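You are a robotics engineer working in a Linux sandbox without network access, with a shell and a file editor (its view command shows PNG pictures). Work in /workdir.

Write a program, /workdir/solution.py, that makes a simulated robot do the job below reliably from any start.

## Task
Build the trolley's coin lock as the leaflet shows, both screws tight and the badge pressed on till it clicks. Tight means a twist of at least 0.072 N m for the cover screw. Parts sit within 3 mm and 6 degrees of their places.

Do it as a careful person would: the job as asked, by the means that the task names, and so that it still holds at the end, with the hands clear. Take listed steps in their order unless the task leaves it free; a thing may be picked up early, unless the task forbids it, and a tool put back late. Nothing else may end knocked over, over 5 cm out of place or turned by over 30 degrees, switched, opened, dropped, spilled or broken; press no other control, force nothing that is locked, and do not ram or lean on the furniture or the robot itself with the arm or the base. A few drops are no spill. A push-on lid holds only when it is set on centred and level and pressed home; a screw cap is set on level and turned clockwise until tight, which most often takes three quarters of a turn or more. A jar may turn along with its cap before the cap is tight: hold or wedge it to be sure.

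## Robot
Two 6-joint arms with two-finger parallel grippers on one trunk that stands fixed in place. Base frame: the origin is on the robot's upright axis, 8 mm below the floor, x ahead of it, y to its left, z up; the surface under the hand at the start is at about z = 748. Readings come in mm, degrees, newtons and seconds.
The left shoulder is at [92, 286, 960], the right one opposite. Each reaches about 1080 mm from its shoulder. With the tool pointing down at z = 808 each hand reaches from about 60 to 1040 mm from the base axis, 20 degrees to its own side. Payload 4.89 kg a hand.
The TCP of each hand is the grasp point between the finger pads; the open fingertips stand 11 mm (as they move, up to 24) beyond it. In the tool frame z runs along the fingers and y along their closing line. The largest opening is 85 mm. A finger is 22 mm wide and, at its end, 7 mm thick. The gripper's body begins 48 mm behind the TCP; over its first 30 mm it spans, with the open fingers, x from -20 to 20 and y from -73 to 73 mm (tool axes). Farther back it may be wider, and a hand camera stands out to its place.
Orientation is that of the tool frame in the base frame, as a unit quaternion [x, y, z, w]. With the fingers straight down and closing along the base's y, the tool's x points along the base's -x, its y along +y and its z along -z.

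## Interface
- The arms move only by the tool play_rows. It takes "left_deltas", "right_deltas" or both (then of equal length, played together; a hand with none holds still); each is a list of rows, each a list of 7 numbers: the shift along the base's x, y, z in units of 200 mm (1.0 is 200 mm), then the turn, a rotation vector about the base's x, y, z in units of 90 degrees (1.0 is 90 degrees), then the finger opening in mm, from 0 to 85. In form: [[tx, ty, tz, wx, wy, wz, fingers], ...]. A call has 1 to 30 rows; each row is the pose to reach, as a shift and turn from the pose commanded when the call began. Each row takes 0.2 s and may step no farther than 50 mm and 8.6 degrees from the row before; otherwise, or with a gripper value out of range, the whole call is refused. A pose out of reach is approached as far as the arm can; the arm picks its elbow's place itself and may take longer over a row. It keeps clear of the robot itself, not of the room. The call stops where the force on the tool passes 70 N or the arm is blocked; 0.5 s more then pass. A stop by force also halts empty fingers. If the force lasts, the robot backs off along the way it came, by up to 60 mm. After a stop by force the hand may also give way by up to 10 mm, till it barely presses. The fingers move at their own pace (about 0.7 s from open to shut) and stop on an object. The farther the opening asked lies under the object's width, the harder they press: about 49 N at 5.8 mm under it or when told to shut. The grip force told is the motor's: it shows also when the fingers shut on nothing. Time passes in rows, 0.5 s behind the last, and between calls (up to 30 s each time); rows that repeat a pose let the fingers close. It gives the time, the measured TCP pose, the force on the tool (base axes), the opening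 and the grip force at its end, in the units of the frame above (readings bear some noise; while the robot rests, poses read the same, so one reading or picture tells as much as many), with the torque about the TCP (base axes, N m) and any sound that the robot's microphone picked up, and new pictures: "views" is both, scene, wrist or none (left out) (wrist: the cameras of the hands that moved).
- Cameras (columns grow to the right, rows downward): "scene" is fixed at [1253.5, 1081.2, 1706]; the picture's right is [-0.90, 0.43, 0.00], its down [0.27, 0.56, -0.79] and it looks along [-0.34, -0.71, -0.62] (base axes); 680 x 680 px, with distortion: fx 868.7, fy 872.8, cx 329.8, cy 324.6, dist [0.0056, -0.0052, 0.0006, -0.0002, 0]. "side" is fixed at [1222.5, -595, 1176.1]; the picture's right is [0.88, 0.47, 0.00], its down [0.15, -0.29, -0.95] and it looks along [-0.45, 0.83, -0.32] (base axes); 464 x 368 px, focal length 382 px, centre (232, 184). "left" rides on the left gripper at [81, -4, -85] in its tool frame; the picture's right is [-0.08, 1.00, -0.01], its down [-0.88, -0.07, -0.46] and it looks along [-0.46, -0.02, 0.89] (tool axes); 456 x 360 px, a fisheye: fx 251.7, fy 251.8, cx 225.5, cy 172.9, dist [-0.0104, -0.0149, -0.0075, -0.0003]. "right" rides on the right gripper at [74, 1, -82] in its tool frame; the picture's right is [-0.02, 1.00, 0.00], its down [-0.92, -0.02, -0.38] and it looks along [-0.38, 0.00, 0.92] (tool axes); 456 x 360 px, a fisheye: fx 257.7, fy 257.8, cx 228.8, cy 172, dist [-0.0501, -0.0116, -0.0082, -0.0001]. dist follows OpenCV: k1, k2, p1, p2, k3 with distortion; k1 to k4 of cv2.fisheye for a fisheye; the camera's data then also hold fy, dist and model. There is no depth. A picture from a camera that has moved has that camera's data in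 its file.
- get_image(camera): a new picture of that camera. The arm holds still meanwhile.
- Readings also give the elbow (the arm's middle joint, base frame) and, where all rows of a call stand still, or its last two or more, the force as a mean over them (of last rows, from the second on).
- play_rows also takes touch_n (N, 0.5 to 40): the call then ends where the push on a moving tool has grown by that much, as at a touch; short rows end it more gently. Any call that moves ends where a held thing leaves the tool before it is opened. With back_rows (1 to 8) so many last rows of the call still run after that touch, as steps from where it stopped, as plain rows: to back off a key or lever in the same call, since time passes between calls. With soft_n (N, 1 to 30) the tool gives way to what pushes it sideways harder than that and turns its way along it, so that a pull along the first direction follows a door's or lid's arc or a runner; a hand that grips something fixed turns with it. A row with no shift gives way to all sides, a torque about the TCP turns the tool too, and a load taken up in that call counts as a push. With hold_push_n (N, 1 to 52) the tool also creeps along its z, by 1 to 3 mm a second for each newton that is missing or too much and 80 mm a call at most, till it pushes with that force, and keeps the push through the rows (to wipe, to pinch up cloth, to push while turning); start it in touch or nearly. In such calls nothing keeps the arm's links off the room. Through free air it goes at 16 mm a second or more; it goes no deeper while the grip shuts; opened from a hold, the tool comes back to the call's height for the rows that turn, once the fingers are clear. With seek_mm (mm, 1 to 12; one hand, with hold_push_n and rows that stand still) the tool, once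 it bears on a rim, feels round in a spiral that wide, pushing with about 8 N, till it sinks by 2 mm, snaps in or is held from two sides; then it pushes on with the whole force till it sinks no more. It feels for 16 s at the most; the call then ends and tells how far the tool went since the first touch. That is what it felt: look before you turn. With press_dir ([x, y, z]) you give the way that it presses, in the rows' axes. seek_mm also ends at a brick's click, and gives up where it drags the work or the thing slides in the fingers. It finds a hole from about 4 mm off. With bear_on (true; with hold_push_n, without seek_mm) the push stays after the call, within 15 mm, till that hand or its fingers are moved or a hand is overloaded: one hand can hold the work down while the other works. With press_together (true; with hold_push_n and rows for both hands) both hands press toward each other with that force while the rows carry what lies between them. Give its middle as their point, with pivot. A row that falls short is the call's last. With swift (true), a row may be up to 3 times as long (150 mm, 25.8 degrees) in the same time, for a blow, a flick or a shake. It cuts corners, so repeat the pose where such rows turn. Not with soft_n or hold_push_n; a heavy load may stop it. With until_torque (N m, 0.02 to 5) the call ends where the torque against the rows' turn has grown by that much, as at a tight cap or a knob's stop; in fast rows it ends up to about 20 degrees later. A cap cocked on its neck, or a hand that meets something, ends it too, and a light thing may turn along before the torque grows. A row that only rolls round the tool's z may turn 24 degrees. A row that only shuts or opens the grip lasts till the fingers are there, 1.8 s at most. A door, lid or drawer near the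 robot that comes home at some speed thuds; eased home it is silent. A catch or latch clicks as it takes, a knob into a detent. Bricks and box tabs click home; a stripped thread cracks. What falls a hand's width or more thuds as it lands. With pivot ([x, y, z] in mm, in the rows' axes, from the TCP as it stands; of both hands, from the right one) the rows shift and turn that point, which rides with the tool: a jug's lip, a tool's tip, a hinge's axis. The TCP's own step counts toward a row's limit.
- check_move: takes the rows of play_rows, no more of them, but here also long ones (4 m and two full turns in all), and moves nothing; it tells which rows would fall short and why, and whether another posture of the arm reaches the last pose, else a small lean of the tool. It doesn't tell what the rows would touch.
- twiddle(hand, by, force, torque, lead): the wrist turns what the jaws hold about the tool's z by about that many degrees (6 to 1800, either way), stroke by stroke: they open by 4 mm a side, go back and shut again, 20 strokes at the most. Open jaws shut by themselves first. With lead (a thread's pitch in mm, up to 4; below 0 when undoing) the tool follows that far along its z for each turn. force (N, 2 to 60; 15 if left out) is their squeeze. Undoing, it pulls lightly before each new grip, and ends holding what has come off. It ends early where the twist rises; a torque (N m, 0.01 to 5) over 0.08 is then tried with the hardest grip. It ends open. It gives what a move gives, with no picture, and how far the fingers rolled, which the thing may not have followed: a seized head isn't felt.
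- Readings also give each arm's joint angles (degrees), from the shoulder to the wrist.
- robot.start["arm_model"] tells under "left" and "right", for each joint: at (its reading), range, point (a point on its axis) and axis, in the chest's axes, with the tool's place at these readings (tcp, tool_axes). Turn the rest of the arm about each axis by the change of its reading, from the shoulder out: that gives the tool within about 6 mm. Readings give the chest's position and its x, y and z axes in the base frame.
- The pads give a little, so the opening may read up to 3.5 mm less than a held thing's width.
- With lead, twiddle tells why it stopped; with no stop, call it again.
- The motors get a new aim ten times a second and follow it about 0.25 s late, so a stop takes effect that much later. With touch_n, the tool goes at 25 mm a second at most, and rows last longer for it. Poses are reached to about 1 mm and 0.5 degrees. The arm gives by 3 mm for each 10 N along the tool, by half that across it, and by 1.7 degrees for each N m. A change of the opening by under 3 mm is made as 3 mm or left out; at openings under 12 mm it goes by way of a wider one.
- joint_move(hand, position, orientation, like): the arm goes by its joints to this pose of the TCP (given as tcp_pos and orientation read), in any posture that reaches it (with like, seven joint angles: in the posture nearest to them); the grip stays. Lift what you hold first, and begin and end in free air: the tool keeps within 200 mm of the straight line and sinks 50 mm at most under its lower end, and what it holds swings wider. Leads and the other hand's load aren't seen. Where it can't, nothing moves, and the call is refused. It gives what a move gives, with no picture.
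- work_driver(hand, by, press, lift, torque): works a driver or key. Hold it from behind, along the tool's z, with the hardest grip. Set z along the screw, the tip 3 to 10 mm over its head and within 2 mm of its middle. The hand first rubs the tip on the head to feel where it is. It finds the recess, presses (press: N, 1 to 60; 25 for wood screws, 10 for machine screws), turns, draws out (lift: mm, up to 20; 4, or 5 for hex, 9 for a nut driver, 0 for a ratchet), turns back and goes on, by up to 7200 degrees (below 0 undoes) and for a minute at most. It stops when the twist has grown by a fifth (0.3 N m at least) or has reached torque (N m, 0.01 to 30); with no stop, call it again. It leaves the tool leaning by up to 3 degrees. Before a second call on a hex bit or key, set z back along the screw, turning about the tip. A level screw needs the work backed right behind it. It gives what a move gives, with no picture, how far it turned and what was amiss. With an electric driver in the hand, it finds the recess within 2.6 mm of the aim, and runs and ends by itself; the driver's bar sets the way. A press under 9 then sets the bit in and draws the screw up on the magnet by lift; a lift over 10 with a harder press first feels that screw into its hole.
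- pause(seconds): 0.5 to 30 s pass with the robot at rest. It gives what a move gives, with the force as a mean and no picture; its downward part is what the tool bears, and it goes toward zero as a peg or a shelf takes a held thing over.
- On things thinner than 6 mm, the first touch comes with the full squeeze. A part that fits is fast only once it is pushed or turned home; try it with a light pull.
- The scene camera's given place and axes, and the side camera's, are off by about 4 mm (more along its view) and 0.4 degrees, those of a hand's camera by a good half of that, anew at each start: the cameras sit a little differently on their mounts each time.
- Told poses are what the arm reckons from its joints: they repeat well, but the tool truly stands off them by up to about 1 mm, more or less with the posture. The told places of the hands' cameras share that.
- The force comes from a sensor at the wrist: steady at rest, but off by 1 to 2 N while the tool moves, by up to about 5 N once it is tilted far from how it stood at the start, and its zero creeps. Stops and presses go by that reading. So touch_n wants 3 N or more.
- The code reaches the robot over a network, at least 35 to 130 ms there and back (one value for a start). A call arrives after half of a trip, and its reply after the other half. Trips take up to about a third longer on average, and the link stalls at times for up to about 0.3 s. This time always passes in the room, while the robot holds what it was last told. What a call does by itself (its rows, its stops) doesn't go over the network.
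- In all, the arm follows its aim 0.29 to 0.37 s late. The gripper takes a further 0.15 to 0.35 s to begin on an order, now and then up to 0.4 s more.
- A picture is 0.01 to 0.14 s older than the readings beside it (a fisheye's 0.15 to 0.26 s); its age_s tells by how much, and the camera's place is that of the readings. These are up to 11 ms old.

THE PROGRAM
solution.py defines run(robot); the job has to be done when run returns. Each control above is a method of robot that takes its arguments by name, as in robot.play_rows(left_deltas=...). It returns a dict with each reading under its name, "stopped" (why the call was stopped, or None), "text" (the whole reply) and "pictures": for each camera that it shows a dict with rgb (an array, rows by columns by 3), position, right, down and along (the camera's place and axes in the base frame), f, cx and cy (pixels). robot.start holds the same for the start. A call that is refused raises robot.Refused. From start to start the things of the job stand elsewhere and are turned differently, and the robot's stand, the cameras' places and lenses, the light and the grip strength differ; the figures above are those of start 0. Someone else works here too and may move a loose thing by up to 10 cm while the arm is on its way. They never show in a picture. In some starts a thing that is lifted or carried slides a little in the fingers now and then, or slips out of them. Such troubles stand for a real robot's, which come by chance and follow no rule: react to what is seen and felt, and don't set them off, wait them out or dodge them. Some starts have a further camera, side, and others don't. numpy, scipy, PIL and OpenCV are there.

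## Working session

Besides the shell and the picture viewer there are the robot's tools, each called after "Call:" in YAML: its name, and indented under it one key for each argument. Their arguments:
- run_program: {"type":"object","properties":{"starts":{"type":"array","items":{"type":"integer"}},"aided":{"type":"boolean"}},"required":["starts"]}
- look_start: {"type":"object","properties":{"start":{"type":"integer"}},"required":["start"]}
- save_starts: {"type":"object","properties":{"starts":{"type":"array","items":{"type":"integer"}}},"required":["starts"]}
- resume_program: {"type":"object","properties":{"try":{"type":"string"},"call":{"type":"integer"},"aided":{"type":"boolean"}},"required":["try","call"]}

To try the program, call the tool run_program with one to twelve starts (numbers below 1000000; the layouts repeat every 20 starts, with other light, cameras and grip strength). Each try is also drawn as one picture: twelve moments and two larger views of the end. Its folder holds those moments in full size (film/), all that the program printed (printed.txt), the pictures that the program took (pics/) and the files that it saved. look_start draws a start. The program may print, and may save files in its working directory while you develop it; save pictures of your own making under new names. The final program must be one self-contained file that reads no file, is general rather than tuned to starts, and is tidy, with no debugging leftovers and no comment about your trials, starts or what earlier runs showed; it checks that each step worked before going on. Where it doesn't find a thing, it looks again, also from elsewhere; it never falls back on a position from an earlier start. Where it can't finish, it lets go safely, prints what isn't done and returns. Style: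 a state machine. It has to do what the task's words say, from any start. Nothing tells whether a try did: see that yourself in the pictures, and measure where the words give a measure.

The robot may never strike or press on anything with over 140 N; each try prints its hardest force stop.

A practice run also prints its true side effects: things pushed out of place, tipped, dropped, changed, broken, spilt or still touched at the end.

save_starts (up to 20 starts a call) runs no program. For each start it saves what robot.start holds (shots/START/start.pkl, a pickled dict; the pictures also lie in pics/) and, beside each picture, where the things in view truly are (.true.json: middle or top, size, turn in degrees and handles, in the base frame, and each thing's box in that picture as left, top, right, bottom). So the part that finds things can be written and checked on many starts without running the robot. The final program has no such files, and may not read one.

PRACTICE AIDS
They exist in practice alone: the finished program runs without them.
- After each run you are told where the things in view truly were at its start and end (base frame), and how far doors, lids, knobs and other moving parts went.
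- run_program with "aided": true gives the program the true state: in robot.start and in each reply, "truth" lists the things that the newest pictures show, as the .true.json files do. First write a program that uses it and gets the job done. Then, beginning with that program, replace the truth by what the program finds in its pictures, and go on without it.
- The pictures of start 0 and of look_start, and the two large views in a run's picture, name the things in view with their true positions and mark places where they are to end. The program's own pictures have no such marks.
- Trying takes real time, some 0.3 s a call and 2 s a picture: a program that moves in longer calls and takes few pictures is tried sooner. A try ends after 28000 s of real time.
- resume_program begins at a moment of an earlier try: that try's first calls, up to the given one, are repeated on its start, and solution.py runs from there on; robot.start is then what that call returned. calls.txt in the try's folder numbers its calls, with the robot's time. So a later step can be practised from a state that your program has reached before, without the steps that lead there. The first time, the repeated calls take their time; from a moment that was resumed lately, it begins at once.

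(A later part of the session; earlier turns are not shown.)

```bash
cd /workdir && cat src/k_hands.py src/j_bench.py
```

```text
# ---------------------------------------------------------------------------
# The two arms at the bench: one works while the other waits aside
# ---------------------------------------------------------------------------

PARKING = (480, 430, 1150, 0, 0, 0)
SURVEY = [((560, 380, 1150, 0, 0, 0), 85), ((700, 330, 1110, 0, 0, 0), 50), ((700, 120, 1110, 0, 0, 0), 20),
          ((780, 60, 1110, 120, 0, -8), 85), ((800, 150, 1110, 135, 0, -20), 85), ((820, 330, 1110, 150, 0, -20), 85),
          (PARKING, 85)]
HEADROOM = 38.0
ON_THE_RIM = 2.5


def own_side(arm, stance):
    """The tool pose for a stance that is given for the left arm."""
    return tool_poses(np.multiply(stance, (1, arm.side, 1, arm.side, arm.side, 1)))[0]


class Hands:
    """arm is the working one; it holds the part load, taken in some way, at the pose in_hand in its tool's frame."""

    def __init__(self, robot):
        readings = dict(robot.start)
        self.arms = [Arm(robot, hand, readings) for hand in ("left", "right")]
        self.arm, self.bench = self.arms[0], None
        self.load = self.in_hand = self.way = self.taken_at = self.hover = None

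    def survey(self, attempt):
        """Looks over the table with both hands, sets their cameras right, and finds the things."""
        views, aside = {arm: [] for arm in self.arms}, shift(*-around(35, 60)[attempt])
        for arm in self.arms:
            arm.move(shift(z=max(0, PARKING[2] - arm.aim[2, 3])) @ arm.aim)
            arm.move(own_side(arm, PARKING))
        for arm in self.arms:
            for stance, arm.opening in SURVEY:
                arm.move(aside @ own_side(arm, stance))
                views[arm].append(arm.look())
            arm.correct(best_of([camera_shift(views[arm][:3])], "pair of finger pads"), views[arm])
        all_views = sum(views.values(), [])
        housing = find_housing(all_views)
        for arm in self.arms:
            arm.correct(arm.correction @ camera_turn(HOUSING, housing, views[arm]), views[arm])
        self.bench = Bench(housing, all_views)
        self.bench.measure_housing([self.look_at(housing[:3, 3])])

    def use(self, arm):
        if arm is not self.arm:
            self.park()
            self.arm = arm

    def park(self):
        self.go(own_side(self.arm, PARKING))

    def balls(self):
        """Balls that cover the working gripper and its load."""
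        balls = [self.arm.balls()]
        if self.load:
            points = self.load.kind.shape.points
            balls.append(np.insert(carry(self.in_hand, points[::1 + len(points) // 60]), 3, 2.0, 1))
        return np.concatenate(balls)

    def rise(self):
        """Goes straight back up to the height from which the tool last went down among the things."""
        height, self.hover = self.hover, None
        if height is not None:
            self.arm.move(shift(z=height - self.arm.aim[2, 3]) @ self.arm.aim, step=12)

    def go(self, pose):
        self.rise()
        route = find_route(self.arm.linkage, self.arm.aim, pose, self.balls(), self.bench.obstacles(headroom=HEADROOM))
        if route is None:
            self.arm.linkage.shunned.append(pose)
            raise Trouble(f"the {self.arm.hand} arm has no clear route")
        self.arm.follow(route)

    def hover_over(self, way, height=HOVER):
        """Goes over the start of a way with the fingers opened for it. Returns the view from there."""
        if way.opening < self.arm.opening:
            self.arm.grip(way.opening)
        self.go(shift(z=height) @ way.start @ way.grasp)
        if way.opening > self.arm.opening:
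            self.arm.grip(way.opening)
        return self.arm.look()

    def viewpoint(self, target, distance=185.0, like=None):
        arm = self.arm
        return find_viewpoint(arm.linkage, arm.mount[:3, 3], target, distance, arm.aim if like is None else like,
                              self.balls(), self.bench.obstacles(headroom=HEADROOM), self.bench.rig())

    def look_at(self, target, distance=185.0, like=None):
        pose = self.viewpoint(target, distance, like)
        if pose is None:
            raise Trouble(f"the {self.arm.hand} camera can't get near enough")
        self.go(pose)
        return self.arm.look()

    def look_around(self, spot, radius):
        """Views of a spot from three sides, by the nearer arm."""
        self.use(min(self.arms, key=lambda arm: norm(arm.linkage.base - spot) - 100 * (arm is self.arm)))
        targets = [spot + [x, y, 0] for x, y in disc(0, 0, -2 * radius, 3)]
        return [self.look_at(target, 215) for target in targets if self.viewpoint(target, 215) is not None]

    def take(self, part, way):
        """Goes down from the hover over a part, grips it and lifts it."""
        arm, tool, self.hover = self.arm, way.start @ way.grasp, self.arm.aim[2, 3]
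        arm.move(shift(z=self.hover - tool[2, 3] - 8) @ tool)
        if not arm.feel(shift(z=5) @ tool, 7, step=4):
            arm.feel(shift(z=-2 * part.tipped) @ tool, 5)
        if arm.tool[2, 3] - tool[2, 3] > 3:
            raise Trouble(f"the fingers met something beside the {part.kind.name}")
        arm.grip(way.hold.width - way.hold.squeeze)
        if not -5 < arm.width - way.hold.width < 2.5 or arm.width < 1.2 or arm.reading("finger_force") < 5:
            arm.grip(way.opening)
            raise Trouble(f"the {part.kind.name} wasn't gripped")
        x, _, z = (inverse(tool) @ arm.tool)[:3, 3]
        self.way = replace(way, grasp=way.grasp @ shift(x, 0, z))
        self.load, self.in_hand, self.taken_at, part.known = part, inverse(self.way.grasp), arm.tool, False
        self.rise()

    def drag(self, part, way):
        """Reaches in over a part from the way's goal, bears lightly on its top and draws it out."""
        arm, start, end = self.arm, way.start @ way.grasp, way.goal @ way.grasp
        self.hover_over(replace(way, start=way.goal))
        self.hover = arm.aim[2, 3]
        arm.move(shift(z=DRAG_HOVER) @ end, step=12)
        arm.feel(shift(z=DRAG_HOVER) @ start, 7, step=4)
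        arm.feel(shift(z=-DRAG_HOVER) @ start)
        pull = (end - arm.aim)[:2, 3]
        arm.play([shift(*pull * min(k / 24, 1)) @ arm.aim for k in range(1, 27)], hold_push_n=4, press_dir=[0, 0, -1])
        part.pose = way.goal
        self.rise()

    def measure_load(self, view):
        """Finds how far the load has sunk or turned between the fingers."""
        kind, point = self.load.kind, self.way.hold.point
        frame = level(*view.tool[:3, 3], math.degrees(math.atan2(-view.tool[0, 1], view.tool[1, 1])))
        gripped = inverse(frame) @ view.tool @ inverse(self.way.grasp)
        swing = min(6, 150 / kind.shape.radius)
        moves = [(0, 0, -sink, 0, pitch, 0) for sink in (0, 2.5, 5) for pitch in (0, -swing, swing)]
        moves += [(0, 0, 0, side * kind.sway, 0, side * swing) for side in SIDES]
        shows = np.less(kind.blur, UNSEEN)
        guesses = [nudged(gripped, move, point) for move in np.unique(np.array(moves) * shows, axis=0)]
        spread = np.where(shows, (0.15, 0.15, 2, max(0.3, kind.sway), swing / 3, swing / 3), 0.1)
        pose, support = best_fit(kind.shape, guesses, [view.within(frame)], spread, pivot=point)
        if support > CONVINCING:
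            change = np.r_[carry(pose, point) - carry(gripped, point), rotation_of(pose @ inverse(gripped))]
            self.in_hand = inverse(view.tool) @ frame @ nudged(gripped, change * (np.abs(change) > kind.blur), point)

    def bring(self, goal, height=HOVER):
        """Carries the load to a height over a goal, and looks how it hangs. Returns that view."""
        self.go(shift(z=height) @ goal @ self.way.grasp)
        self.hover = self.arm.aim[2, 3]
        view = self.arm.look()
        self.measure_load(view)
        return view

    def can_hold_at(self, goal):
        """Whether the load, as it hangs now, can be held at a goal."""
        tool, crates = goal @ inverse(self.in_hand), self.bench.obstacles()
        return (norm(rotation_of(self.in_hand @ self.way.grasp)) < 20
                and clearances(self.arm.linkage, tool, self.arm.balls(), crates)[0] > -4)

    def lower(self, tool, start):
        """Lowers the tool toward a pose from a height over it, till it touches. Returns how far it stays above."""
        self.arm.move(shift(z=start) @ tool, step=12)
        self.arm.feel(shift(z=-2) @ tool)
        return self.arm.tool[2, 3] - tool[2, 3]

    def nest(self, goal):
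        """Lowers the load into a pocket, feeling round for it where it lands on the rim."""
        kind = self.load.kind
        if self.lower(goal @ inverse(self.in_hand), kind.entry + 7) > ON_THE_RIM:
            felt = self.arm.rest(3, hold_push_n=10, seek_mm=3)
            self.arm.ease()
            if not felt and (self.arm.tool @ self.in_hand - goal)[2, 3] > ON_THE_RIM:
                raise Trouble(f"the {kind.name} didn't go in")

    def thread(self, goal, entry, attempt):
        """Lowers the load onto a pin or into a hole that begins at some height; where it misses, it tries round about."""
        tool, radius = goal @ inverse(self.in_hand), 1.2 + attempt % 3
        for offset in [(0, 0), *disc(0, 0, 2 * radius, round(4 * radius))]:
            if self.lower(shift(*tool[:2, :2] @ offset) @ tool, entry + 7) < max(4.5, entry / 3):
                return
            self.arm.move(shift(z=4) @ self.arm.aim)
        raise Trouble(f"the {self.load.kind.name} didn't go in")

    def release(self):
        part, arm = self.load, self.arm
        part.pose, part.known, self.load = arm.tool @ self.in_hand, True, None
        arm.grip(max(self.way.hold.width + RELEASE_PLAY, LEAST_OPENING) if part.kind is not SCREWDRIVER else self.way.opening)
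        self.rise()

    def lose_load(self):
        """Notes that the load has slipped out where the tool is now."""
        if self.load:
            self.load.pose, self.load = self.arm.tool @ self.in_hand, None
# ---------------------------------------------------------------------------
# What is known of the table and the things on it
# ---------------------------------------------------------------------------

CONVINCING, CLEAR, CERTAIN = 0.4, 0.5, 0.6
SEAT_SHIFT, SEAT_TURN = 2.6, 4.5
FACING = (-45, 45)
LEVEL = (3, 3, 3, 0.01, 0.01, 3)
FALLEN = (3, 3, 0.3, 1, 1, 5)
PERCHED = (3, 3, 4, 8, 8, 5)
WORK_AREA = (330, 480)
STRIP_HOLES = [(kind, shift(0, 45 * k, 3)) for k, kind in enumerate([COVER_SCREW, COVER_SCREW, PAWL_BUFFER, PAWL_BUFFER])]


@dataclass(eq=False)
class Part:
    """pose is where the part was last seen, and seat its place in the housing once it is built in."""

    kind: Kind
    pose: np.ndarray
    known: bool = False
    seat: np.ndarray = None

    @property
    def middle(self):
        return carry(self.pose, self.kind.shape.middle)

    @property
    def rest(self):
        return min(self.kind.rests, key=lambda rest: tilt_of(self.pose @ inverse(rest)))

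    @property
    def tipped(self):
        return tilt_of(self.rest) > 0

    @property
    def levelled(self):
        """The pose without a slant that the part may have, kept in place where it is held."""
        return upright(self.pose @ inverse(self.rest), carry(self.rest, self.kind.holds[0].point)) @ self.rest

    @property
    def yaw_spread(self):
        return 0.001 if self.kind.turns == ANY_WAY and not self.tipped else 5


def best_of(found, name):
    pose, merit = max(found, key=lambda entry: entry[1], default=(None, 0))
    if merit < CONVINCING:
        raise Trouble(f"the {name} wasn't found")
    return pose


def find_housing(views):
    sweep = Sweep(views, (780, 100), WORK_AREA, 2.5)
    return best_of([entry for z in (780, 795, 810, 825) for entry in sweep.find(HOUSING, shift(z=z), FACING, LEVEL, 2)],
                   "housing")


def find_driver(sweep, table):
    return best_of(sweep.find(DRIVER, shift(z=table + 6), FACING), "screwdriver")


def find_carton(views, spot):
    """A crate round the carton that stands on the table near a spot, in a list; empty if none shows."""
    sweep = Sweep(nearest_views(views, spot + np.insert(around(100), 2, 90, 1), count=4), spot, 200, 5)
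    found = [(score, top, pose) for top in CARTON_TOPS for height in range(75, 120, 10)
             for pose, score in sweep.guesses(top, shift(z=spot[2] + height), (0, 180), 1)]
    return [crate(pose, top.low - (16, 16, pose[2, 3] - spot[2]), top.high + 16)
            for _, top, pose in sorted(found, key=lambda entry: entry[0])[-1:]]


def agreement(views, points):
    """How well the views agree on the pattern over a grid of points: near 1 where a printed face truly lies there."""
    seen = np.array([ndimage.binary_erosion(view.sees(points), iterations=3) for view in views])
    greys = np.array([tones(view.colours(points))[..., 2] for view in views])
    patterns = (ndimage.gaussian_filter(greys, (0, 1.5, 1.5)) - ndimage.gaussian_filter(greys, (0, 5, 5))) * seen
    own = (patterns**2).sum(0)
    return (patterns.sum(0) ** 2 - own).sum() / (((seen.sum(0) - 1) * own).sum() + 5)


def find_leaflet(views, foot):
    """The leaflet's pose at the middle of its lower edge, and its width; foot is the table under the housing."""
    sweep, rest = Sweep(views, foot[:2, 3] - [200, 0], WORK_AREA, 4), shift(z=foot[2, 3] + 4) @ LEAFLET_SLOPE
    across = np.arange(-400, 400, 2.0)
    face = np.array([[(x, y, 0) for y in across] for x in range(-250, 0, 4)])
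    boards = [fit(shape, guess, views, (6, 6, 0.5, 0.01, 0.01, 3))[0] for shape in map(leaflet_shape, range(370, 490, 12))
              for guess, _ in sweep.guesses(shape, rest, FACING, 2)]
    board = best_of([(pose, agreement(views, carry(pose, face[:, 120:280:2]))) for pose in boards], "leaflet")
    points = carry(board, face)
    paper, shown = 0, 0.1
    for view in views:
        seen, colours = view.sees(points), tones(view.colours(points))
        inner = colours[seen & (np.abs(across) < 130)]
        if len(inner) > 500:
            alike = norm((colours - np.median(inner, 0)) / [0.06, 0.08, 0.3]) < 1
            paper, shown = paper + (seen & alike).sum(0), shown + seen.sum(0)
    gain = np.cumsum(paper / shown - 0.3)
    last = np.argmax(gain - np.minimum.accumulate(gain))
    first = np.argmin(gain[:last + 1])
    return board @ shift(y=(across[first] + across[last]) / 2), max(across[last] - across[first], 380)


class Bench:
    """The fixtures and the parts, as first found in some views from above.

    closer tells by how much the margins round the leaflet and the cartons are cut, so that an arm can reach past.
    """

    def __init__(self, housing, views):
        self.housing = fit(HOUSING, housing, views, LEVEL)[0]
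        sweep = Sweep(views, housing[:2, 3], WORK_AREA, 2.5)
        self.strip = best_of(sweep.find(STRIP, shift(z=self.table), FACING), "strip with the screws")
        self.socket = find_driver(sweep, self.table)
        self.driver = Part(SCREWDRIVER, self.socket, True)
        board, width = find_leaflet(views, self.housing @ shift(z=-FLOOR_HEIGHT))
        block = level(*self.socket[:2, 3], self.table, yaw_of(housing))
        self.leaflet, self.closer = crate(board, (-0.72 * width, -width / 2 - 3, -9), (4, width / 2 + 3, 1)), 0
        self.cartons = [box for side in SIDES
                        for box in find_carton(views, carry(housing, (-245, side * 495, -FLOOR_HEIGHT)))]
        self.furniture = [
            crate(board @ inverse(LEAFLET_SLOPE), (-0.46 * width, -width / 2, -4), (0, width / 2, 0)),
            crate(block, (-36, -54, 0), (36, 138, 70)), crate(block, (-17, 68, 0), (17, 102, 196)),
            *crates_for(STRIP, self.strip)]
        self.parts = [Part(kind, self.strip @ hole, True) for kind, hole in STRIP_HOLES]
        self.parts += [Part(kind, self.housing) for kind in (
            LOCK_COVER, COIN_DRAWER, COIN_BADGE, GUIDE_PLATE, CHAIN_ANCHOR, LOCKING_SLIDE, LOCK_PAWL, LOCK_PAWL)]
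        self.search(views, housing[:2, 3], WORK_AREA)

    @property
    def table(self):
        return self.housing[2, 3] - FLOOR_HEIGHT

    def on_table(self, part, pose):
        """A part's pose, raised or lowered so that it touches the table."""
        return shift(z=self.table - carry(pose, part.kind.shape.corners)[:, 2].min()) @ pose

    def is_perched(self, part):
        """Whether a part lies on or against something, so that it can't be gripped true."""
        height = (part.pose - self.on_table(part, part.pose))[2, 3]
        return part.kind.sway < 1 and (height > 2 or tilt_of(part.pose @ inverse(part.rest)) > 5)

    def loose(self, kind=None):
        return [part for part in self.parts if part.seat is None and kind in (None, part.kind)]

    def seated(self, kind):
        return [part for part in self.parts if part.seat is not None and part.kind is kind]

    def part_crates(self, without=None, margin=0.0):
        return [box for part in [*self.parts, self.driver] if part.known and part is not without
                for box in crates_for(part.kind.shape, part.pose, margin)]

    def rig(self):
        """Crates round the housing and the piece of the trolley's handle that bears it."""
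        return crates_for(HOUSING, self.housing) + [crate(self.housing, *corners) for corners in HANDLE]

    def things(self, without=None):
        into, half = self.leaflet
        leaflet = into, half - np.multiply(self.closer, (1, 1, 0.3))
        return [leaflet, *self.furniture, *self.rig(), *self.part_crates(without)]

    def obstacles(self, without=None, headroom=0.0):
        table = crate(shift(z=self.table), (250, -1200, -100), (1500, 1200, headroom))
        return [*self.things(without), *[(into, half - self.closer) for into, half in self.cartons], table]

    def measure_housing(self, views, blinds=()):
        """Fits the housing, or the cover on it, anew, so that it is known as the looking arm reckons places just now."""
        cover = next(iter(self.seated(LOCK_COVER)), None)
        pose, support = fit(COVER if cover else HOUSING, self.housing, views, (1, 1, 0.3, 0.01, 0.01, 0.2),
                            blinds=[*blinds, *self.part_crates(cover, margin=1)])
        if support > CLEAR:
            for part in self.parts:
                move = shift(*(pose - self.housing)[:3, 3]) if part.seat is None else pose @ inverse(self.housing)
                part.pose = move @ part.pose
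            self.housing = pose

    def refit(self, part, near, views):
        """The pose at which a part shows best near another, and the merit of that."""
        kind, blinds = part.kind, self.things(part)
        yaws = (0,) if 180 in kind.turns or kind.turns == ANY_WAY else (0, 180)
        guesses = [nudged(near, (x, y, 0, 0, 0, yaw), kind.shape.middle) for x, y in around(2.5) for yaw in yaws]
        spread = 3, 3, 0.05, kind.sway, kind.sway, Part(kind, near).yaw_spread
        pose, support = best_fit(kind.shape, guesses, views, spread, blinds)
        return pose, support * (0.7 + 0.3 * likeness(kind.shape, pose, views, blinds))

    def confirm(self, part, views):
        """Fits a part anew near where it was. Tells whether it is still there."""
        pose, merit = self.refit(part, part.pose, views)
        part.known = merit > CONVINCING
        if part.known:
            part.pose = pose
        return part.known

    def sits(self, part, goal, views):
        """Fits a part that has been let go over its seat. Tells whether it is there and straight."""
        shape, blinds = part.kind.shape, self.things(part)
        pose, support = fit(shape, goal, views, (1, 1, 0.3, 0.3, 0.3, part.yaw_spread), blinds=blinds)
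        if support < CERTAIN:
            moves = [(x, y, z, 0, 0, 0) for x, y in around(3) for z in (0, 4)]
            guesses = [nudged(goal, move) for move in moves + [(0, 0, 0, 0, 0, k * part.yaw_spread) for k in range(-5, 6)]]
            astray = best_fit(shape, guesses, views, (3, 3, 3, 6, 6, part.yaw_spread), blinds)
            if astray[1] > support + 0.12:
                pose, support = astray
        top, off = (*shape.middle[:2], shape.high[2]), inverse(goal) @ pose
        in_place = (norm(carry(off, top) - top) < SEAT_SHIFT and abs(yaw_of(off)) < SEAT_TURN
                    and tilt_of(off) < max(SEAT_TURN, 150 / shape.radius))
        part.known = support > CONVINCING
        part.pose = pose if part.known and not in_place else goal
        return part.known and in_place

    def shown(self, part, view):
        """The share of a part that a view shows."""
        return view.sees(carry(part.pose, part.kind.shape.core), self.things(part)).mean()

    def review(self, view):
        """Checks the loose parts that a view should show, and searches it for those that have gone."""
        for part in self.loose():
            if part.known and norm(part.middle - view.eye) < 330 and self.shown(part, view) > 0.9:
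                if not self.confirm(part, [view]):
                    self.search([view], part.middle, 150)

    def search(self, views, middle, half):
        """Searches a patch of the table for all the parts whose places aren't known, lying as they did."""
        sweep = Sweep(views, middle, half, 1.5 if np.max(half) > 250 else 1.0, self.things())
        for part in self.loose():
            if not part.known:
                sweep.crates = self.things()
                for pose, merit in sweep.find(part.kind.shape, shift(z=self.table) @ part.rest)[:1]:
                    if merit > CONVINCING:
                        part.pose, part.known = pose, True

    def perches(self):
        """The middles of the raised faces on which a falling part may stay."""
        tops = [carry(self.strip, top) for top in ((0, 20, 17), (0, 110, 8))]
        tops += [carry(self.housing, (0, side * 98, z)) for side in SIDES for z in (-56, -11)]
        tops += [carry(part.pose, (0, 0, 24)) for part in self.parts if part.kind is LOCK_COVER and part.known]
        return tops + [carry(self.housing, (0, 0, z)) for z in (0, 10) if not self.seated(LOCK_COVER)]

    def rummage(self, part, views, middle):
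        """Poses with their merits at which a part may have come down near a spot: on any face, also on other things."""
        shape, others = part.kind.shape, self.part_crates(margin=1)
        found = [self.refit(part, self.strip @ hole, views) for kind, hole in STRIP_HOLES if kind is part.kind]
        sweep = Sweep(views, middle, 150, 1.0, self.things())
        for rest in part.kind.rests:
            found += sweep.find(shape, shift(z=self.table) @ rest, spread=FALLEN, count=3)
        for top in self.perches():
            if norm((top - middle)[:2]) < 130:
                sweep = Sweep(views, top, 70, 1.0)
                for rest in part.kind.rests:
                    for pose, merit in sweep.find(shape, shift(z=top[2]) @ rest, spread=PERCHED, count=2):
                        if gaps_to(self.things(), carry(pose, shape.points)[None], 0)[0] < 3:
                            found.append((pose, 0.9 * merit))
        return [(pose, merit * (1 - tilt_of(pose) / 1200)) for pose, merit in found
                if (gaps_to(others, carry(pose, shape.core)[:, None], 0) > 0).mean() > 0.8]

    def room_for(self, part, poses, heights=(0, 25, 50)):
        """For each pose of a part, how far it is from all that stands beside it or overhangs it."""
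        points = np.array([carry(pose, part.kind.shape.points[::9]) for pose in poses])
        return gaps_to(self.things(part) + self.cartons, np.concatenate([points + (0, 0, z) for z in heights], 1), 0)
```

```bash
cd /workdir && cat src/h_parts.py src/i_grasps.py src/g_arm.py
```

```text
# ---------------------------------------------------------------------------
# The kinds of part, how the fingers may hold them, and the leaflet's steps
# ---------------------------------------------------------------------------

STANDING = np.eye(4)
LOWEST_TIPS = 0.7
LENGTHWISE, ACROSS, ENDWISE = (1, 0, 0), (0, 1, 0), (0, 0, 1)
UNSEEN = math.inf


@dataclass(frozen=True)
class Hold:
    """A patch of a part for the pads. They close along line, and reach down to the height tips while it stands."""

    point: tuple
    line: tuple
    width: float
    tips: float = 2.5
    cost: float = 0.0
    squeeze: float = 7.0
    most_lean: float = 90.0

    def closing(self, pose):
        """The direction in which the pads close, for a pose of the part."""
        return pose[:3, :3] @ self.line

    def suits(self, rest, lean):
        return abs(self.closing(rest)[2]) < 0.2 and abs(lean) <= self.most_lean

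    def grasp(self, flip, lean, rest=STANDING):
        """The tool's pose in the part's frame, leant about the closing line; rest is how the part lies."""
        point, (x, y, _) = carry(rest, self.point), self.closing(rest)
        depth, angle = point[2] - (LOWEST_TIPS if tilt_of(rest) else self.tips), math.radians(abs(lean))
        inset = min(PAD_HALF_WIDTH, 0.4 * depth / max(math.sin(angle), 1e-6))
        behind = min((depth - inset * math.sin(angle)) / math.cos(angle), 22)
        on_pad = shift(math.copysign(PAD_HALF_WIDTH - inset, -lean), 0, fingertip(self.width) - behind)
        return inverse(rest) @ level(*point, math.degrees(math.atan2(-x, y)) + flip) @ turn(y=lean) @ DOWN @ inverse(on_pad)


@dataclass(eq=False)
class Kind:
    """A kind of part.

    holds serve to seat it, other_holds only to shift it or set it upright. It looks the same turned by any of
    its turns, and may come to lie with any of ups pointing up. It enters its seat at the height entry, which
    for a threaded one is a pin or a narrow hole. It may stand askew by sway degrees. Seen in the fingers, a
    change of its pose counts only where it passes the blur given for that shift or turn.
    """

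    name: str
    shape: Shape
    holds: list
    other_holds: list = field(default_factory=list)
    turns: tuple = (0,)
    ups: tuple = ()
    entry: float = POCKET_DEPTH
    threaded: bool = False
    sway: float = 0.01
    blur: tuple = (2, 2, 1.8, 6, 6, 3)

    def rests(self):
        return [STANDING, *map(self.shape.resting, self.ups)]


ANY_WAY = tuple(range(0, 180, 15))
FRONT, BACK, LEFT, RIGHT, UNDERSIDE = (1, 0, 0), (-1, 0, 0), (0, 1, 0), (0, -1, 0), (0, 0, -1)
CHAIN_ANCHOR = Kind(
    "chain anchor", ANCHOR, [Hold((0, 0, 11.5), ACROSS, 16, 6.5)],
    [Hold((0, 0, 9), ACROSS, 16), Hold((-12, 0, 8.4), LENGTHWISE, 36, cost=15), Hold((-24, 0, 8.4), ACROSS, 12.7, cost=40),
     Hold((0, 0, 7.5), ENDWISE, 15)], ups=(LEFT, RIGHT, BACK, UNDERSIDE))
LOCKING_SLIDE = Kind(
    "locking slide", SLIDE, [Hold((-7, 0, 11.5), ACROSS, 10, 6.5)],
    [*[Hold((x, 0, 9), ACROSS, 10, cost=abs(x) / 2) for x in (-12, 0, 12)], Hold((0, 0, 9), LENGTHWISE, 36),
     Hold((0, 0, 7.5), ENDWISE, 15)], (0, 180), (LEFT,))
PAWL_BUFFER = Kind(
    "pawl buffer", BUFFER, [Hold((0, 0, 13.5), ACROSS, 8, 10)], [Hold((0, 0, 8), ENDWISE, 16)], ANY_WAY, (FRONT,),
    sway=4, blur=(2, 2, 2.5, 6, 11, UNSEEN))
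LOCK_PAWL = Kind(
    "pawl", PAWL, [Hold((-12, side * 7.5, 8), LENGTHWISE, 36, 4, squeeze=3, most_lean=6) for side in SIDES],
    [Hold((-12, 0, 6.5), LENGTHWISE, 36, squeeze=3), Hold((0, 0, 6.5), ACROSS, 12), Hold((-18, 0, 6.5), ACROSS, 7),
     *[Hold((x, 0, 5.2), ENDWISE, 10.4) for x in (0, -18)]],
    ups=((0.11, 1, 0), (0.11, -1, 0)), entry=16, threaded=True, blur=(2, 2, 1.8, 6, 6, 1.5))
GUIDE_PLATE = Kind(
    "guide plate", PLATE, [Hold((-15, 0, 7), ACROSS, 2, 3.4)],
    [Hold((-12, side * 9, 1), LENGTHWISE, 35.7, LOWEST_TIPS, cost=80, squeeze=3) for side in SIDES],
    ups=[(0, side * y, z) for side in SIDES for y, z in ((0.47, -0.88), (0.85, 0.53))], entry=6)
COIN_DRAWER = Kind(
    "coin drawer", DRAWER, [Hold((5, 0, 11.5), ACROSS, 28, 6.5)],
    [*[Hold((x, 0, 10), ACROSS, 28, cost=abs(x - 8) / 2) for x in (-8, 10, 28)], Hold((10.8, 0, 10), LENGTHWISE, 61),
     Hold((5, 0, 7.3), ENDWISE, 14.6)], ups=(LEFT, RIGHT, UNDERSIDE))
LOCK_COVER = Kind(
    "lock cover", COVER, [Hold((x, 0, 17), ACROSS, 58, 6, abs(x) / 3) for x in (0, -15, 15, -30, 30, 42)],
    [Hold((x, 0, 15), ACROSS, 58, 3, abs(x) / 3) for x in (-42, 42)], ups=(FRONT, UNDERSIDE), entry=20)
COVER_SCREW = Kind(
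    "cover screw", SCREW, [Hold((0, 0, 31.5), ACROSS, 8.7, 26.5)], [Hold((0, 0, 16.5), ENDWISE, 33, squeeze=4)],
    ANY_WAY, ((1, 0, 0.08),), entry=24.5, threaded=True, sway=3, blur=(2, 2, UNSEEN, 2, 3, UNSEEN))
COIN_BADGE = Kind(
    "coin badge", BADGE, [Hold((0, 0, 8.5), ACROSS, 34, 5), Hold((0, 0, 8.5), LENGTHWISE, 24, 5)],
    [Hold((0, 0, 7), ACROSS, 34), Hold((0, 0, 7), LENGTHWISE, 24), Hold((0, 0, 5.5), ENDWISE, 11)],
    ups=(FRONT, BACK, UNDERSIDE))
SCREWDRIVER = Kind(
    "screwdriver", DRIVER, [Hold((0, 0, 185), ACROSS, 45, 163, squeeze=45)], turns=(0, 180),
    entry=64, threaded=True, sway=1, blur=(0, 0, 0, 0, 0, UNSEEN))

SCREW_HEAD = (0, 0, 33)
STEPS = [(CHAIN_ANCHOR, shift(-44, 0, -POCKET_DEPTH)), (LOCKING_SLIDE, shift(-12, 0, -POCKET_DEPTH)),
         *[(PAWL_BUFFER, shift(-24, side * 21.2, -POCKET_DEPTH)) for side in SIDES],
         *[(LOCK_PAWL, shift(-2, side * 12.5, 0)) for side in SIDES],
         (GUIDE_PLATE, shift(-2, 0, 10.4)), (COIN_DRAWER, shift(33, 0, -POCKET_DEPTH)), (LOCK_COVER, shift()),
         *[(COVER_SCREW, shift(17, side * 20, -0.5)) for side in SIDES], (COIN_BADGE, shift(-26, 0, 24))]
# ---------------------------------------------------------------------------
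# Choosing an arm and a grasp
# ---------------------------------------------------------------------------

HOVER = 42.0
PICK_PLAY = 12.0
RELEASE_PLAY = 5.0
LEAST_OPENING = 13.0
HOLD_SLACK = 2.5
DRAG_HOVER = 5.0
DRIVER_LIFT = 80.0
DRIVER_HOVER = 18.0
WIDE_LEANS = range(-66, 67, 6)


@dataclass(eq=False)
class Way:
    """A way to carry or drag a part from start to goal, which may be its seat. grasp is the tool's pose in the part's frame."""

    cost: float
    arm: Arm
    hold: Hold
    grasp: np.ndarray
    opening: float
    start: np.ndarray = None
    goal: np.ndarray = None
    seats: bool = False
    drags: bool = False


def strains(arm, tools, opening, crates, hover=HOVER):
    """How awkward it is to work at each tool pose and to hover over it; infinite where it can't be done."""
    tools = np.asarray(tools).reshape(-1, 4, 4)
    balls = arm.balls(opening and max(opening, LEAST_OPENING))
    costs = 0.7 * np.maximum(0, 20 - arm.linkage.solve(tools)[0])
    for rise in (0, hover, hover / 3):
        open_yet = np.flatnonzero(costs < np.inf)
        costs[open_yet[clearances(arm.linkage, shift(z=rise) @ tools[open_yet], balls, crates) < 0.4]] = np.inf
    open_yet = costs < np.inf
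    costs[open_yet] += np.maximum(0, 12 - clearances(arm.linkage, tools[open_yet], balls[balls[:, 3] > 5], crates))
    return costs


def best_first(ways):
    return sorted((way for way in ways if way.cost < np.inf), key=lambda way: way.cost)


def placings(arms, holds, rest, leans, goals, crates, ground=-np.inf):
    """For each grasp of a part that lies in some rest, the best of some goals (poses with costs) to hold it at.

    Where the pads would there reach below the ground, they take the part farther up, and let it go from a little higher.
    """
    ways, (poses, extras) = [], map(np.array, zip(*goals))
    for arm, hold, flip, lean in itertools.product(arms, holds, (0, 180), leans):
        tool = poses[0] @ hold.grasp(flip, lean, rest)
        most_lean = max(abs(lean), norm(lean_of(tool)))
        if hold.suits(rest, lean) and hold.suits(poses[0], 0) and most_lean < max(leans) + 1:
            rise = max(0, ground + LOWEST_TIPS - lowest_tip(tool, hold.width + RELEASE_PLAY)[2])
            drop = max(0, rise - HOLD_SLACK)
            grasp, raised = inverse(poses[0]) @ shift(z=rise - drop) @ tool, shift(z=drop) @ poses
            costs = extras + strains(arm, raised @ grasp, hold.width + RELEASE_PLAY, crates)
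            cost = costs.min() + hold.cost + most_lean + rise + 3 * drop
            ways.append(Way(cost, arm, hold, grasp, hold.width + PICK_PLAY, goal=raised[costs.argmin()]))
    return best_first(ways)


def pickings(ways, starts, crates, hover=HOVER):
    """Those of the ways that can take the part up, for each pose in starts."""
    found, groups = [], {}
    for way in ways:
        groups.setdefault((way.arm, way.opening), []).append(way)
    for (arm, opening), group in groups.items():
        pairs = list(itertools.product(group, starts))
        costs = strains(arm, [start @ way.grasp for way, start in pairs], opening, crates, hover)
        found += [replace(way, cost=way.cost + cost, start=start) for (way, start), cost in zip(pairs, costs)]
    return best_first(found)


class Planner:
    """Finds ways to bring one part to its seat, if need be by way of other spots of the table."""

    def __init__(self, arms, bench, part):
        self.arms, self.bench, self.part, self.kind = arms, bench, part, part.kind
        self.pose, self.rest, self.crates = part.levelled, part.rest, bench.obstacles(part)
        self.starts = [self.pose] if part.tipped else [self.pose @ turn(z=angle) for angle in part.kind.turns]

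    def effort(self, seat):
        """The cost of seating the part straight from where it is."""
        ways = pickings(self.seatings(seat), self.starts, self.crates)
        return (ways[0].cost if ways else 1000) + 1000 * (not self.part.known)

    def best_way(self, seat, bearable):
        """The next thing to do with the part, as far from the leaflet as can be; or None."""
        for self.bench.closer in (0, 4, 8, 12):
            self.crates = self.bench.obstacles(self.part)
            way = self.next_way(seat, bearable)
            if way:
                return way
        return None

    def next_way(self, seat, bearable):
        """A way to seat the part or to set it upright, or to shift it first where the cost of that isn't bearable."""
        if not self.part.tipped:
            ways = self.seatings(seat)
        else:
            ways, bearable = self.droppings(seat) if self.kind is COVER_SCREW else self.rightings(), bearable + 90
        direct = next(iter(pickings(ways, self.starts, self.crates)), None)
        if ways and (direct is None or direct.cost > bearable or self.bench.is_perched(self.part)):
            return self.shifting(ways) or direct or self.dragging()
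        return direct

    def seatings(self, seat):
        goals = [(seat @ turn(z=angle), 0) for angle in self.kind.turns]
        ways = placings(self.arms, self.kind.holds, self.rest, range(-15, 16, 3), goals, self.crates)
        return [replace(way, seats=True) for way in ways]

    def droppings(self, seat):
        """The ways to bring a lying screw into its hole, as deep as the fingers allow."""
        goals = [(seat @ level(0, 0, z, angle), 3 * z) for z in range(0, 17, 4) for angle in range(0, 360, 15)]
        ways = placings(self.arms, self.kind.holds, self.rest, WIDE_LEANS, goals, self.crates)
        return [replace(way, seats=True) for way in ways]

    def rightings(self):
        """The ways to roll a part on toward standing upright."""
        for rest in self.kind.rests:
            if tilt_of(rest) < tilt_of(self.rest) - 45 and tilt_of(rest @ inverse(self.rest)) < 110:
                pose = shift(*(self.part.middle - carry(rest, self.kind.shape.middle))[:2], self.bench.table) @ rest
                goals = self.free_spots(pose, around(50, 100, 160), range(0, 360, 45))
                holds = self.kind.holds + self.kind.other_holds
                ways = goals and placings(self.arms, holds, self.rest, WIDE_LEANS, goals, self.crates, self.bench.table)
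                if ways:
                    return ways
        return []

    def free_spots(self, pose, offsets, angles):
        """Poses on the table to which the part may be shifted and turned, with their costs."""
        moves = [(x, y, 0, 0, 0, angle) for x, y in offsets for angle in angles]
        goals = [nudged(self.bench.on_table(self.part, pose), move, self.kind.shape.middle) for move in moves]
        return [(goal, 0.06 * norm(move) + 0.3 * (40 - room))
                for goal, move, room in zip(goals, moves, self.bench.room_for(self.part, goals))
                if room > 18 and norm((goal - self.bench.housing)[:3, 3]) < 320]

    def liftings(self):
        """All ways to take the part up, also leant far, or askew so that the closing fingers turn it."""
        found = []
        for hold, skew in itertools.product(self.kind.holds + self.kind.other_holds, range(-42, 43, 6)):
            slant = math.radians(abs(skew))
            opening = hold.width / math.cos(slant) + 2.5 * PAD_HALF_WIDTH * math.tan(slant) + PICK_PLAY
            if opening <= WIDEST:
                cost = hold.cost + 2 * hold.tips + abs(skew) + 0.03 * skew**2
                ways = [Way(cost + abs(lean), arm, hold, hold.grasp(flip, lean, self.rest), opening)
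                        for arm in self.arms for flip in (0, 180) for lean in WIDE_LEANS if hold.suits(self.rest, lean)]
                found += pickings(ways, [nudged(self.pose, (0, 0, 0, 0, 0, skew), hold.point)], self.crates)
        return best_first(found)

    def set_downs(self, way):
        """The ways to put the part, once it is taken in some way, down on the table."""
        goals = self.free_spots(way.start, around(35, 65, 100, 140, 190, 250), (20, -20, *range(-135, 181, 45)))
        costs = strains(way.arm, [goal @ way.grasp for goal, _ in goals], way.opening, self.crates)
        return best_first(replace(way, cost=way.cost + cost + strain, goal=goal, seats=False)
                          for (goal, cost), strain in zip(goals, costs))

    def shifting(self, next_ways):
        """A way to move the part to a spot from which one of the next ways is easier, or None."""
        groups, found = {}, []
        for way in next_ways:
            groups.setdefault((way.arm, *np.round(way.grasp[:3, 1])), []).append(way)
        favourites = [way for ways in groups.values() for way in ways[:3]]
        for lifting in self.liftings()[:8]:
            ways = self.set_downs(lifting)
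            onward = {id(way.start): way.cost for way in reversed(pickings(favourites, [way.goal for way in ways], self.crates))}
            for way in ways:
                way.cost += onward.get(id(way.goal), 150 + 0.3 * norm((way.goal - self.bench.housing)[:3, 3]))
            found += ways
            if onward:
                break
        return min(found, key=lambda way: way.cost, default=None)

    def touches(self, arm, opening):
        """The ways to set a fingertip on the part's top: shut fingers lean over their narrow side, open ones over one finger."""
        points = carry(self.pose, self.kind.shape.points)
        tops = points[points[:, 2] > points[:, 2].max() - 2.5]
        middle = np.r_[tops[:, :2].mean(0), tops[:, 2].max()]
        ways = []
        for point in [middle, *(middle + tops[[*tops[:, :2].argmin(0), *tops[:, :2].argmax(0)]]) / 2]:
            hold = Hold(carry(inverse(self.pose), point), ACROSS, opening)
            for yaw, lean in itertools.product(range(0, 360, 20), range(-60, 61, 10)):
                tool = turn(z=yaw) @ (turn(x=lean) if opening else turn(y=lean)) @ DOWN
                grasp = inverse(self.pose) @ shift(*point - lowest_tip(tool, opening)) @ tool
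                if abs(lean) > opening / 5 or not opening:
                    ways.append(Way(abs(lean) + 2 * norm(point - middle), arm, hold, grasp, opening, drags=True))
        return pickings(ways, [self.pose], self.crates, DRAG_HOVER)

    def dragging(self):
        """A way to draw the part out into the open, or None."""
        pulls, found = [], []
        for pull in around(30, 55, 85)[1:]:
            path = np.array([shift(*pull * part) @ self.pose for part in np.linspace(0, 1, 6)])
            gaps, far = self.bench.room_for(self.part, path, [0]), norm((path[-1] - self.bench.housing)[:2, 3])
            if gaps.min() > min(gaps[0], 1) - 1:
                pulls.append((path, 0.2 * norm(pull) + max(far - 150, 0) - 2 * self.bench.room_for(self.part, path[-1:])[0]))
        for arm, opening in itertools.product(self.arms, (0, WIDEST)):
            touches = self.touches(arm, opening)[:80]
            for path, cost in pulls:
                ways = pickings(touches, path[-1:], self.crates)
                for pose in path[1:-1]:
                    ways = pickings(ways, [pose], self.crates, DRAG_HOVER)
                found += [replace(way, cost=way.cost + cost, start=self.pose, goal=path[-1]) for way in ways[:1]]
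        return min(found, key=lambda way: way.cost, default=None)


def driver_over(arm, grasp, point, crates):
    """The strain and the pose for holding the screwdriver with its tip at a point, as upright as the arm can."""
    x, y = unit(point[:2] - arm.linkage.base[:2])
    choices = list(itertools.product(range(-90, 91, 10), range(9)))
    poses = np.array([shift(*point) @ turn(lean * y, -lean * x) @ turn(z=yaw) for yaw, lean in choices])
    costs = strains(arm, poses @ grasp, SCREWDRIVER.holds[0].width, crates, DRIVER_HOVER) + np.abs(choices) @ [0.03, 6]
    return costs.min(), poses[costs.argmin()]


def driver_pickings(arms, pose, heads, crates):
    """The ways to take the screwdriver from its block so that it can be set on all the screws' heads."""
    ways, hold = [], SCREWDRIVER.holds[0]
    for arm, flip in itertools.product(arms, (0, 180)):
        way = Way(0, arm, hold, hold.grasp(flip, 0), hold.width + 2 * PICK_PLAY, pose)
        way.cost += strains(arm, pose @ way.grasp, way.opening, crates, DRIVER_LIFT)[0]
        way.cost += max(driver_over(arm, way.grasp, head, crates)[0] for head in heads) + flip / 20
        ways.append(way)
    return best_first(ways)
# ---------------------------------------------------------------------------
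# Driving one arm
# ---------------------------------------------------------------------------

ROWS_PER_CALL = 30
ROW_STEP = 42.0
ROW_TURN = 8.0


class Trouble(Exception):
    """A step didn't work out."""


class Slipped(Trouble):
    """The held thing has left the fingers."""


def gripper_crates(opening):
    """Boxes, as corners in the tool's frame, of what the hand's camera sees of its own gripper."""
    gap, tip = opening / 2, fingertip(opening)
    finger = [((-11.7, gap - 0.3, tip - 39), (11.7, gap + 8.5, tip + 0.8)),
              ((-9, gap, tip - 39), (9, gap + 15, tip - 3)),
              ((-21, gap - 3, -75), (21, gap + 33, tip - 36)), ((-21, 0, -110), (21, 76, -46))]
    return [(np.multiply(low, (1, side, 1)), np.multiply(high, (1, side, 1))) for low, high in finger for side in SIDES]


def camera_shift(views):
    """How far a hand's camera sits off its told place, judged by the finger pads, and the support for that."""
    of_pad = [view.within(view.tool @ shift(0, side * (view.width / 2 + 3.55), fingertip(view.width)) @ turn(x=90))
              for view in views for side in SIDES]
    for view in of_pad:
        view.blinds = []
    guesses = [shift(*offset) for offset in itertools.product((-3, 0, 3), repeat=3)]
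    pose, support = best_fit(PAD, guesses, of_pad, (4, 4, 4, 0.01, 0.01, 0.01))
    return shift(*-pose[:3, 3] @ of_pad[0].pose[:3, :3]), support


def camera_turn(shape, guess, views):
    """How a hand's camera has to be turned about its TCP for all its views to agree on a thing's pose."""
    pivot, values = (inverse(views[0].pose) @ views[0].tool)[:3, 3], np.zeros(9)

    def turn_at(trial):
        return nudged(np.eye(4), [0, 0, 0, *trial[6:]], pivot)

    def seen_at(view, trial):
        return view.pose @ inverse(view.pose @ turn_at(trial)) @ nudged(guess, trial)

    def errors_at(trial):
        return np.concatenate([match.errors(seen_at(match.view, trial)) for match in matches])

    for reach in (4, 3, 2, 1.5, 1.5):
        matches = [EdgeMatch(view, shape, seen_at(view, values), reach) for view in views]
        weights = np.concatenate([match.share * match.strength for match in matches])
        values = settle(errors_at, values, np.array([4, 4, 4, 0.01, 0.01, 2, 0.1, 0.1, 0.1]), weights, 0.7 * reach)
    return turn_at(values)


def poses_along(stances, step):
    """The tool poses, one for each row, that lead through the stances in straight legs and come to rest at each."""
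    poses = []
    for start, end in zip(stances, stances[1:]):
        way = end - start
        count = 1 + int(1.5 * max(norm(way[:3]) / step, (abs(way[3]) + norm(way[4:])) / ROW_TURN))
        parts = np.r_[np.arange(1, count + 1) / count, 1]
        poses += list(tool_poses(start + np.outer(parts**2 * (3 - 2 * parts), way)))
    return poses


class Arm:
    """One arm with its gripper and camera. readings is shared by both arms and holds the newest reply."""

    def __init__(self, robot, hand, readings):
        self.robot, self.hand, self.readings = robot, hand, readings
        self.linkage = Linkage(readings["arm_model"][hand], np.array(readings["chest position"], float))
        self.aim, self.opening = self.tool, WIDEST
        self.mount = inverse(self.tool) @ View(self.picture()).told
        self.side = np.sign(self.linkage.base[1])
        self.correction, self.sounds = np.eye(4), ""

    def reading(self, name):
        return np.array(self.readings[f"{self.hand}_{name}"], float)

    @property
    def tool(self):
        pose = shift(*self.reading("tcp_pos"))
        pose[:3, :3] = Rotation.from_quat(self.reading("orientation")).as_matrix()
        return pose

    @property
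    def width(self):
        return float(np.clip(self.reading("grip_width"), 0, WIDEST))

    def balls(self, opening=None):
        return gripper_balls(self.width if opening is None else opening, self.mount[:3, 3])

    def call(self, control, **arguments):
        """Runs a control of the robot. Returns why it stopped, or an empty text."""
        reply = getattr(self.robot, control)(**arguments)
        self.readings.update(reply)
        self.sounds += str(reply.get("heard") or "")
        stopped = reply["stopped"] or ""
        if "left the tool" in stopped:
            self.aim = self.tool
            raise Slipped(f"what the {self.hand} hand held slipped out")
        return stopped

    def play(self, poses, **options):
        """Plays tool poses as rows. Returns why the arm fell short of the last one, or an empty text."""
        if norm(self.aim[:3, 3] - self.tool[:3, 3]) > 6:
            self.aim = self.tool
        for first in range(0, len(poses), ROWS_PER_CALL):
            chunk, back = poses[first:first + ROWS_PER_CALL], inverse(self.aim)
            rows = [np.r_[(pose[:3, 3] - self.aim[:3, 3]) / 200, rotation_of(pose @ back) / 90, self.opening].tolist()
                    for pose in chunk]
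            stopped = self.call("play_rows", **{f"{self.hand}_deltas": rows}, **options)
            cramped = "out of reach" in self.readings["text"]
            self.aim = self.tool if stopped or cramped or "hold_push_n" in options else chunk[-1]
            if stopped or cramped and norm(self.aim[:3, 3] - chunk[-1][:3, 3]) > 4:
                return stopped or "out of reach"
        return ""

    def rest(self, rows=2, **options):
        return self.play([self.aim] * rows, **options)

    def grip(self, opening):
        self.opening = float(np.clip(opening, 0, WIDEST))
        self.rest(3)

    def ease(self):
        """Takes off a push that is left on the tool."""
        if norm(self.reading("force")) > 6:
            self.rest(8, hold_push_n=3, soft_n=2)

    def follow(self, stances, step=ROW_STEP):
        """Goes through the stances. Where it meets something, it backs off the way it came."""
        poses = poses_along(stances, step)
        short = self.play(poses + poses[-1:])
        if short:
            self.linkage.shunned.append(self.tool)
            reached = np.argmin([norm((pose - self.tool)[:3] @ [100, 0, 100, 1]) for pose in poses])
            self.play(poses_along([self.linkage.stance(pose) for pose in (self.tool, poses[max(reached - 4, 0)])], 12))
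            raise Trouble(f"the {self.hand} arm was stopped ({short})")
        miss = inverse(self.aim) @ self.tool
        if norm(miss[:3, 3]) > 1.4 or norm(rotation_of(miss)) > 1:
            wanted, self.aim = self.aim, self.tool
            self.play([wanted] * 3)

    def move(self, pose, step=ROW_STEP):
        self.follow([self.linkage.stance(self.aim), self.linkage.stance(pose)], step)

    def feel(self, pose, force=4.0, step=1.5):
        """Creeps straight toward the place of a pose. Tells whether the tool met something on the way."""
        start, way = self.aim, pose[:3, 3] - self.aim[:3, 3]
        count = 1 + int(norm(way) / step)
        stopped = self.play([shift(*way * k / count) @ start for k in range(1, count + 1)], touch_n=force)
        if "row's line" in stopped:
            self.aim = shift(*unit(way) * (unit(way) @ (self.tool - start)[:3, 3])) @ start
        return bool(stopped)

    def picture(self):
        return self.robot.get_image(camera=self.hand)["pictures"][self.hand]

    def correct(self, correction, views):
        """Takes up a correction of the camera's place, also for views already taken."""
        self.correction = correction
        for view in views:
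            view.pose = view.told @ correction

    def look(self):
        view = View(self.picture(), self.correction, [crate(self.tool, *ends) for ends in gripper_crates(self.width)])
        view.tool, view.width = self.tool, self.width
        return view
```

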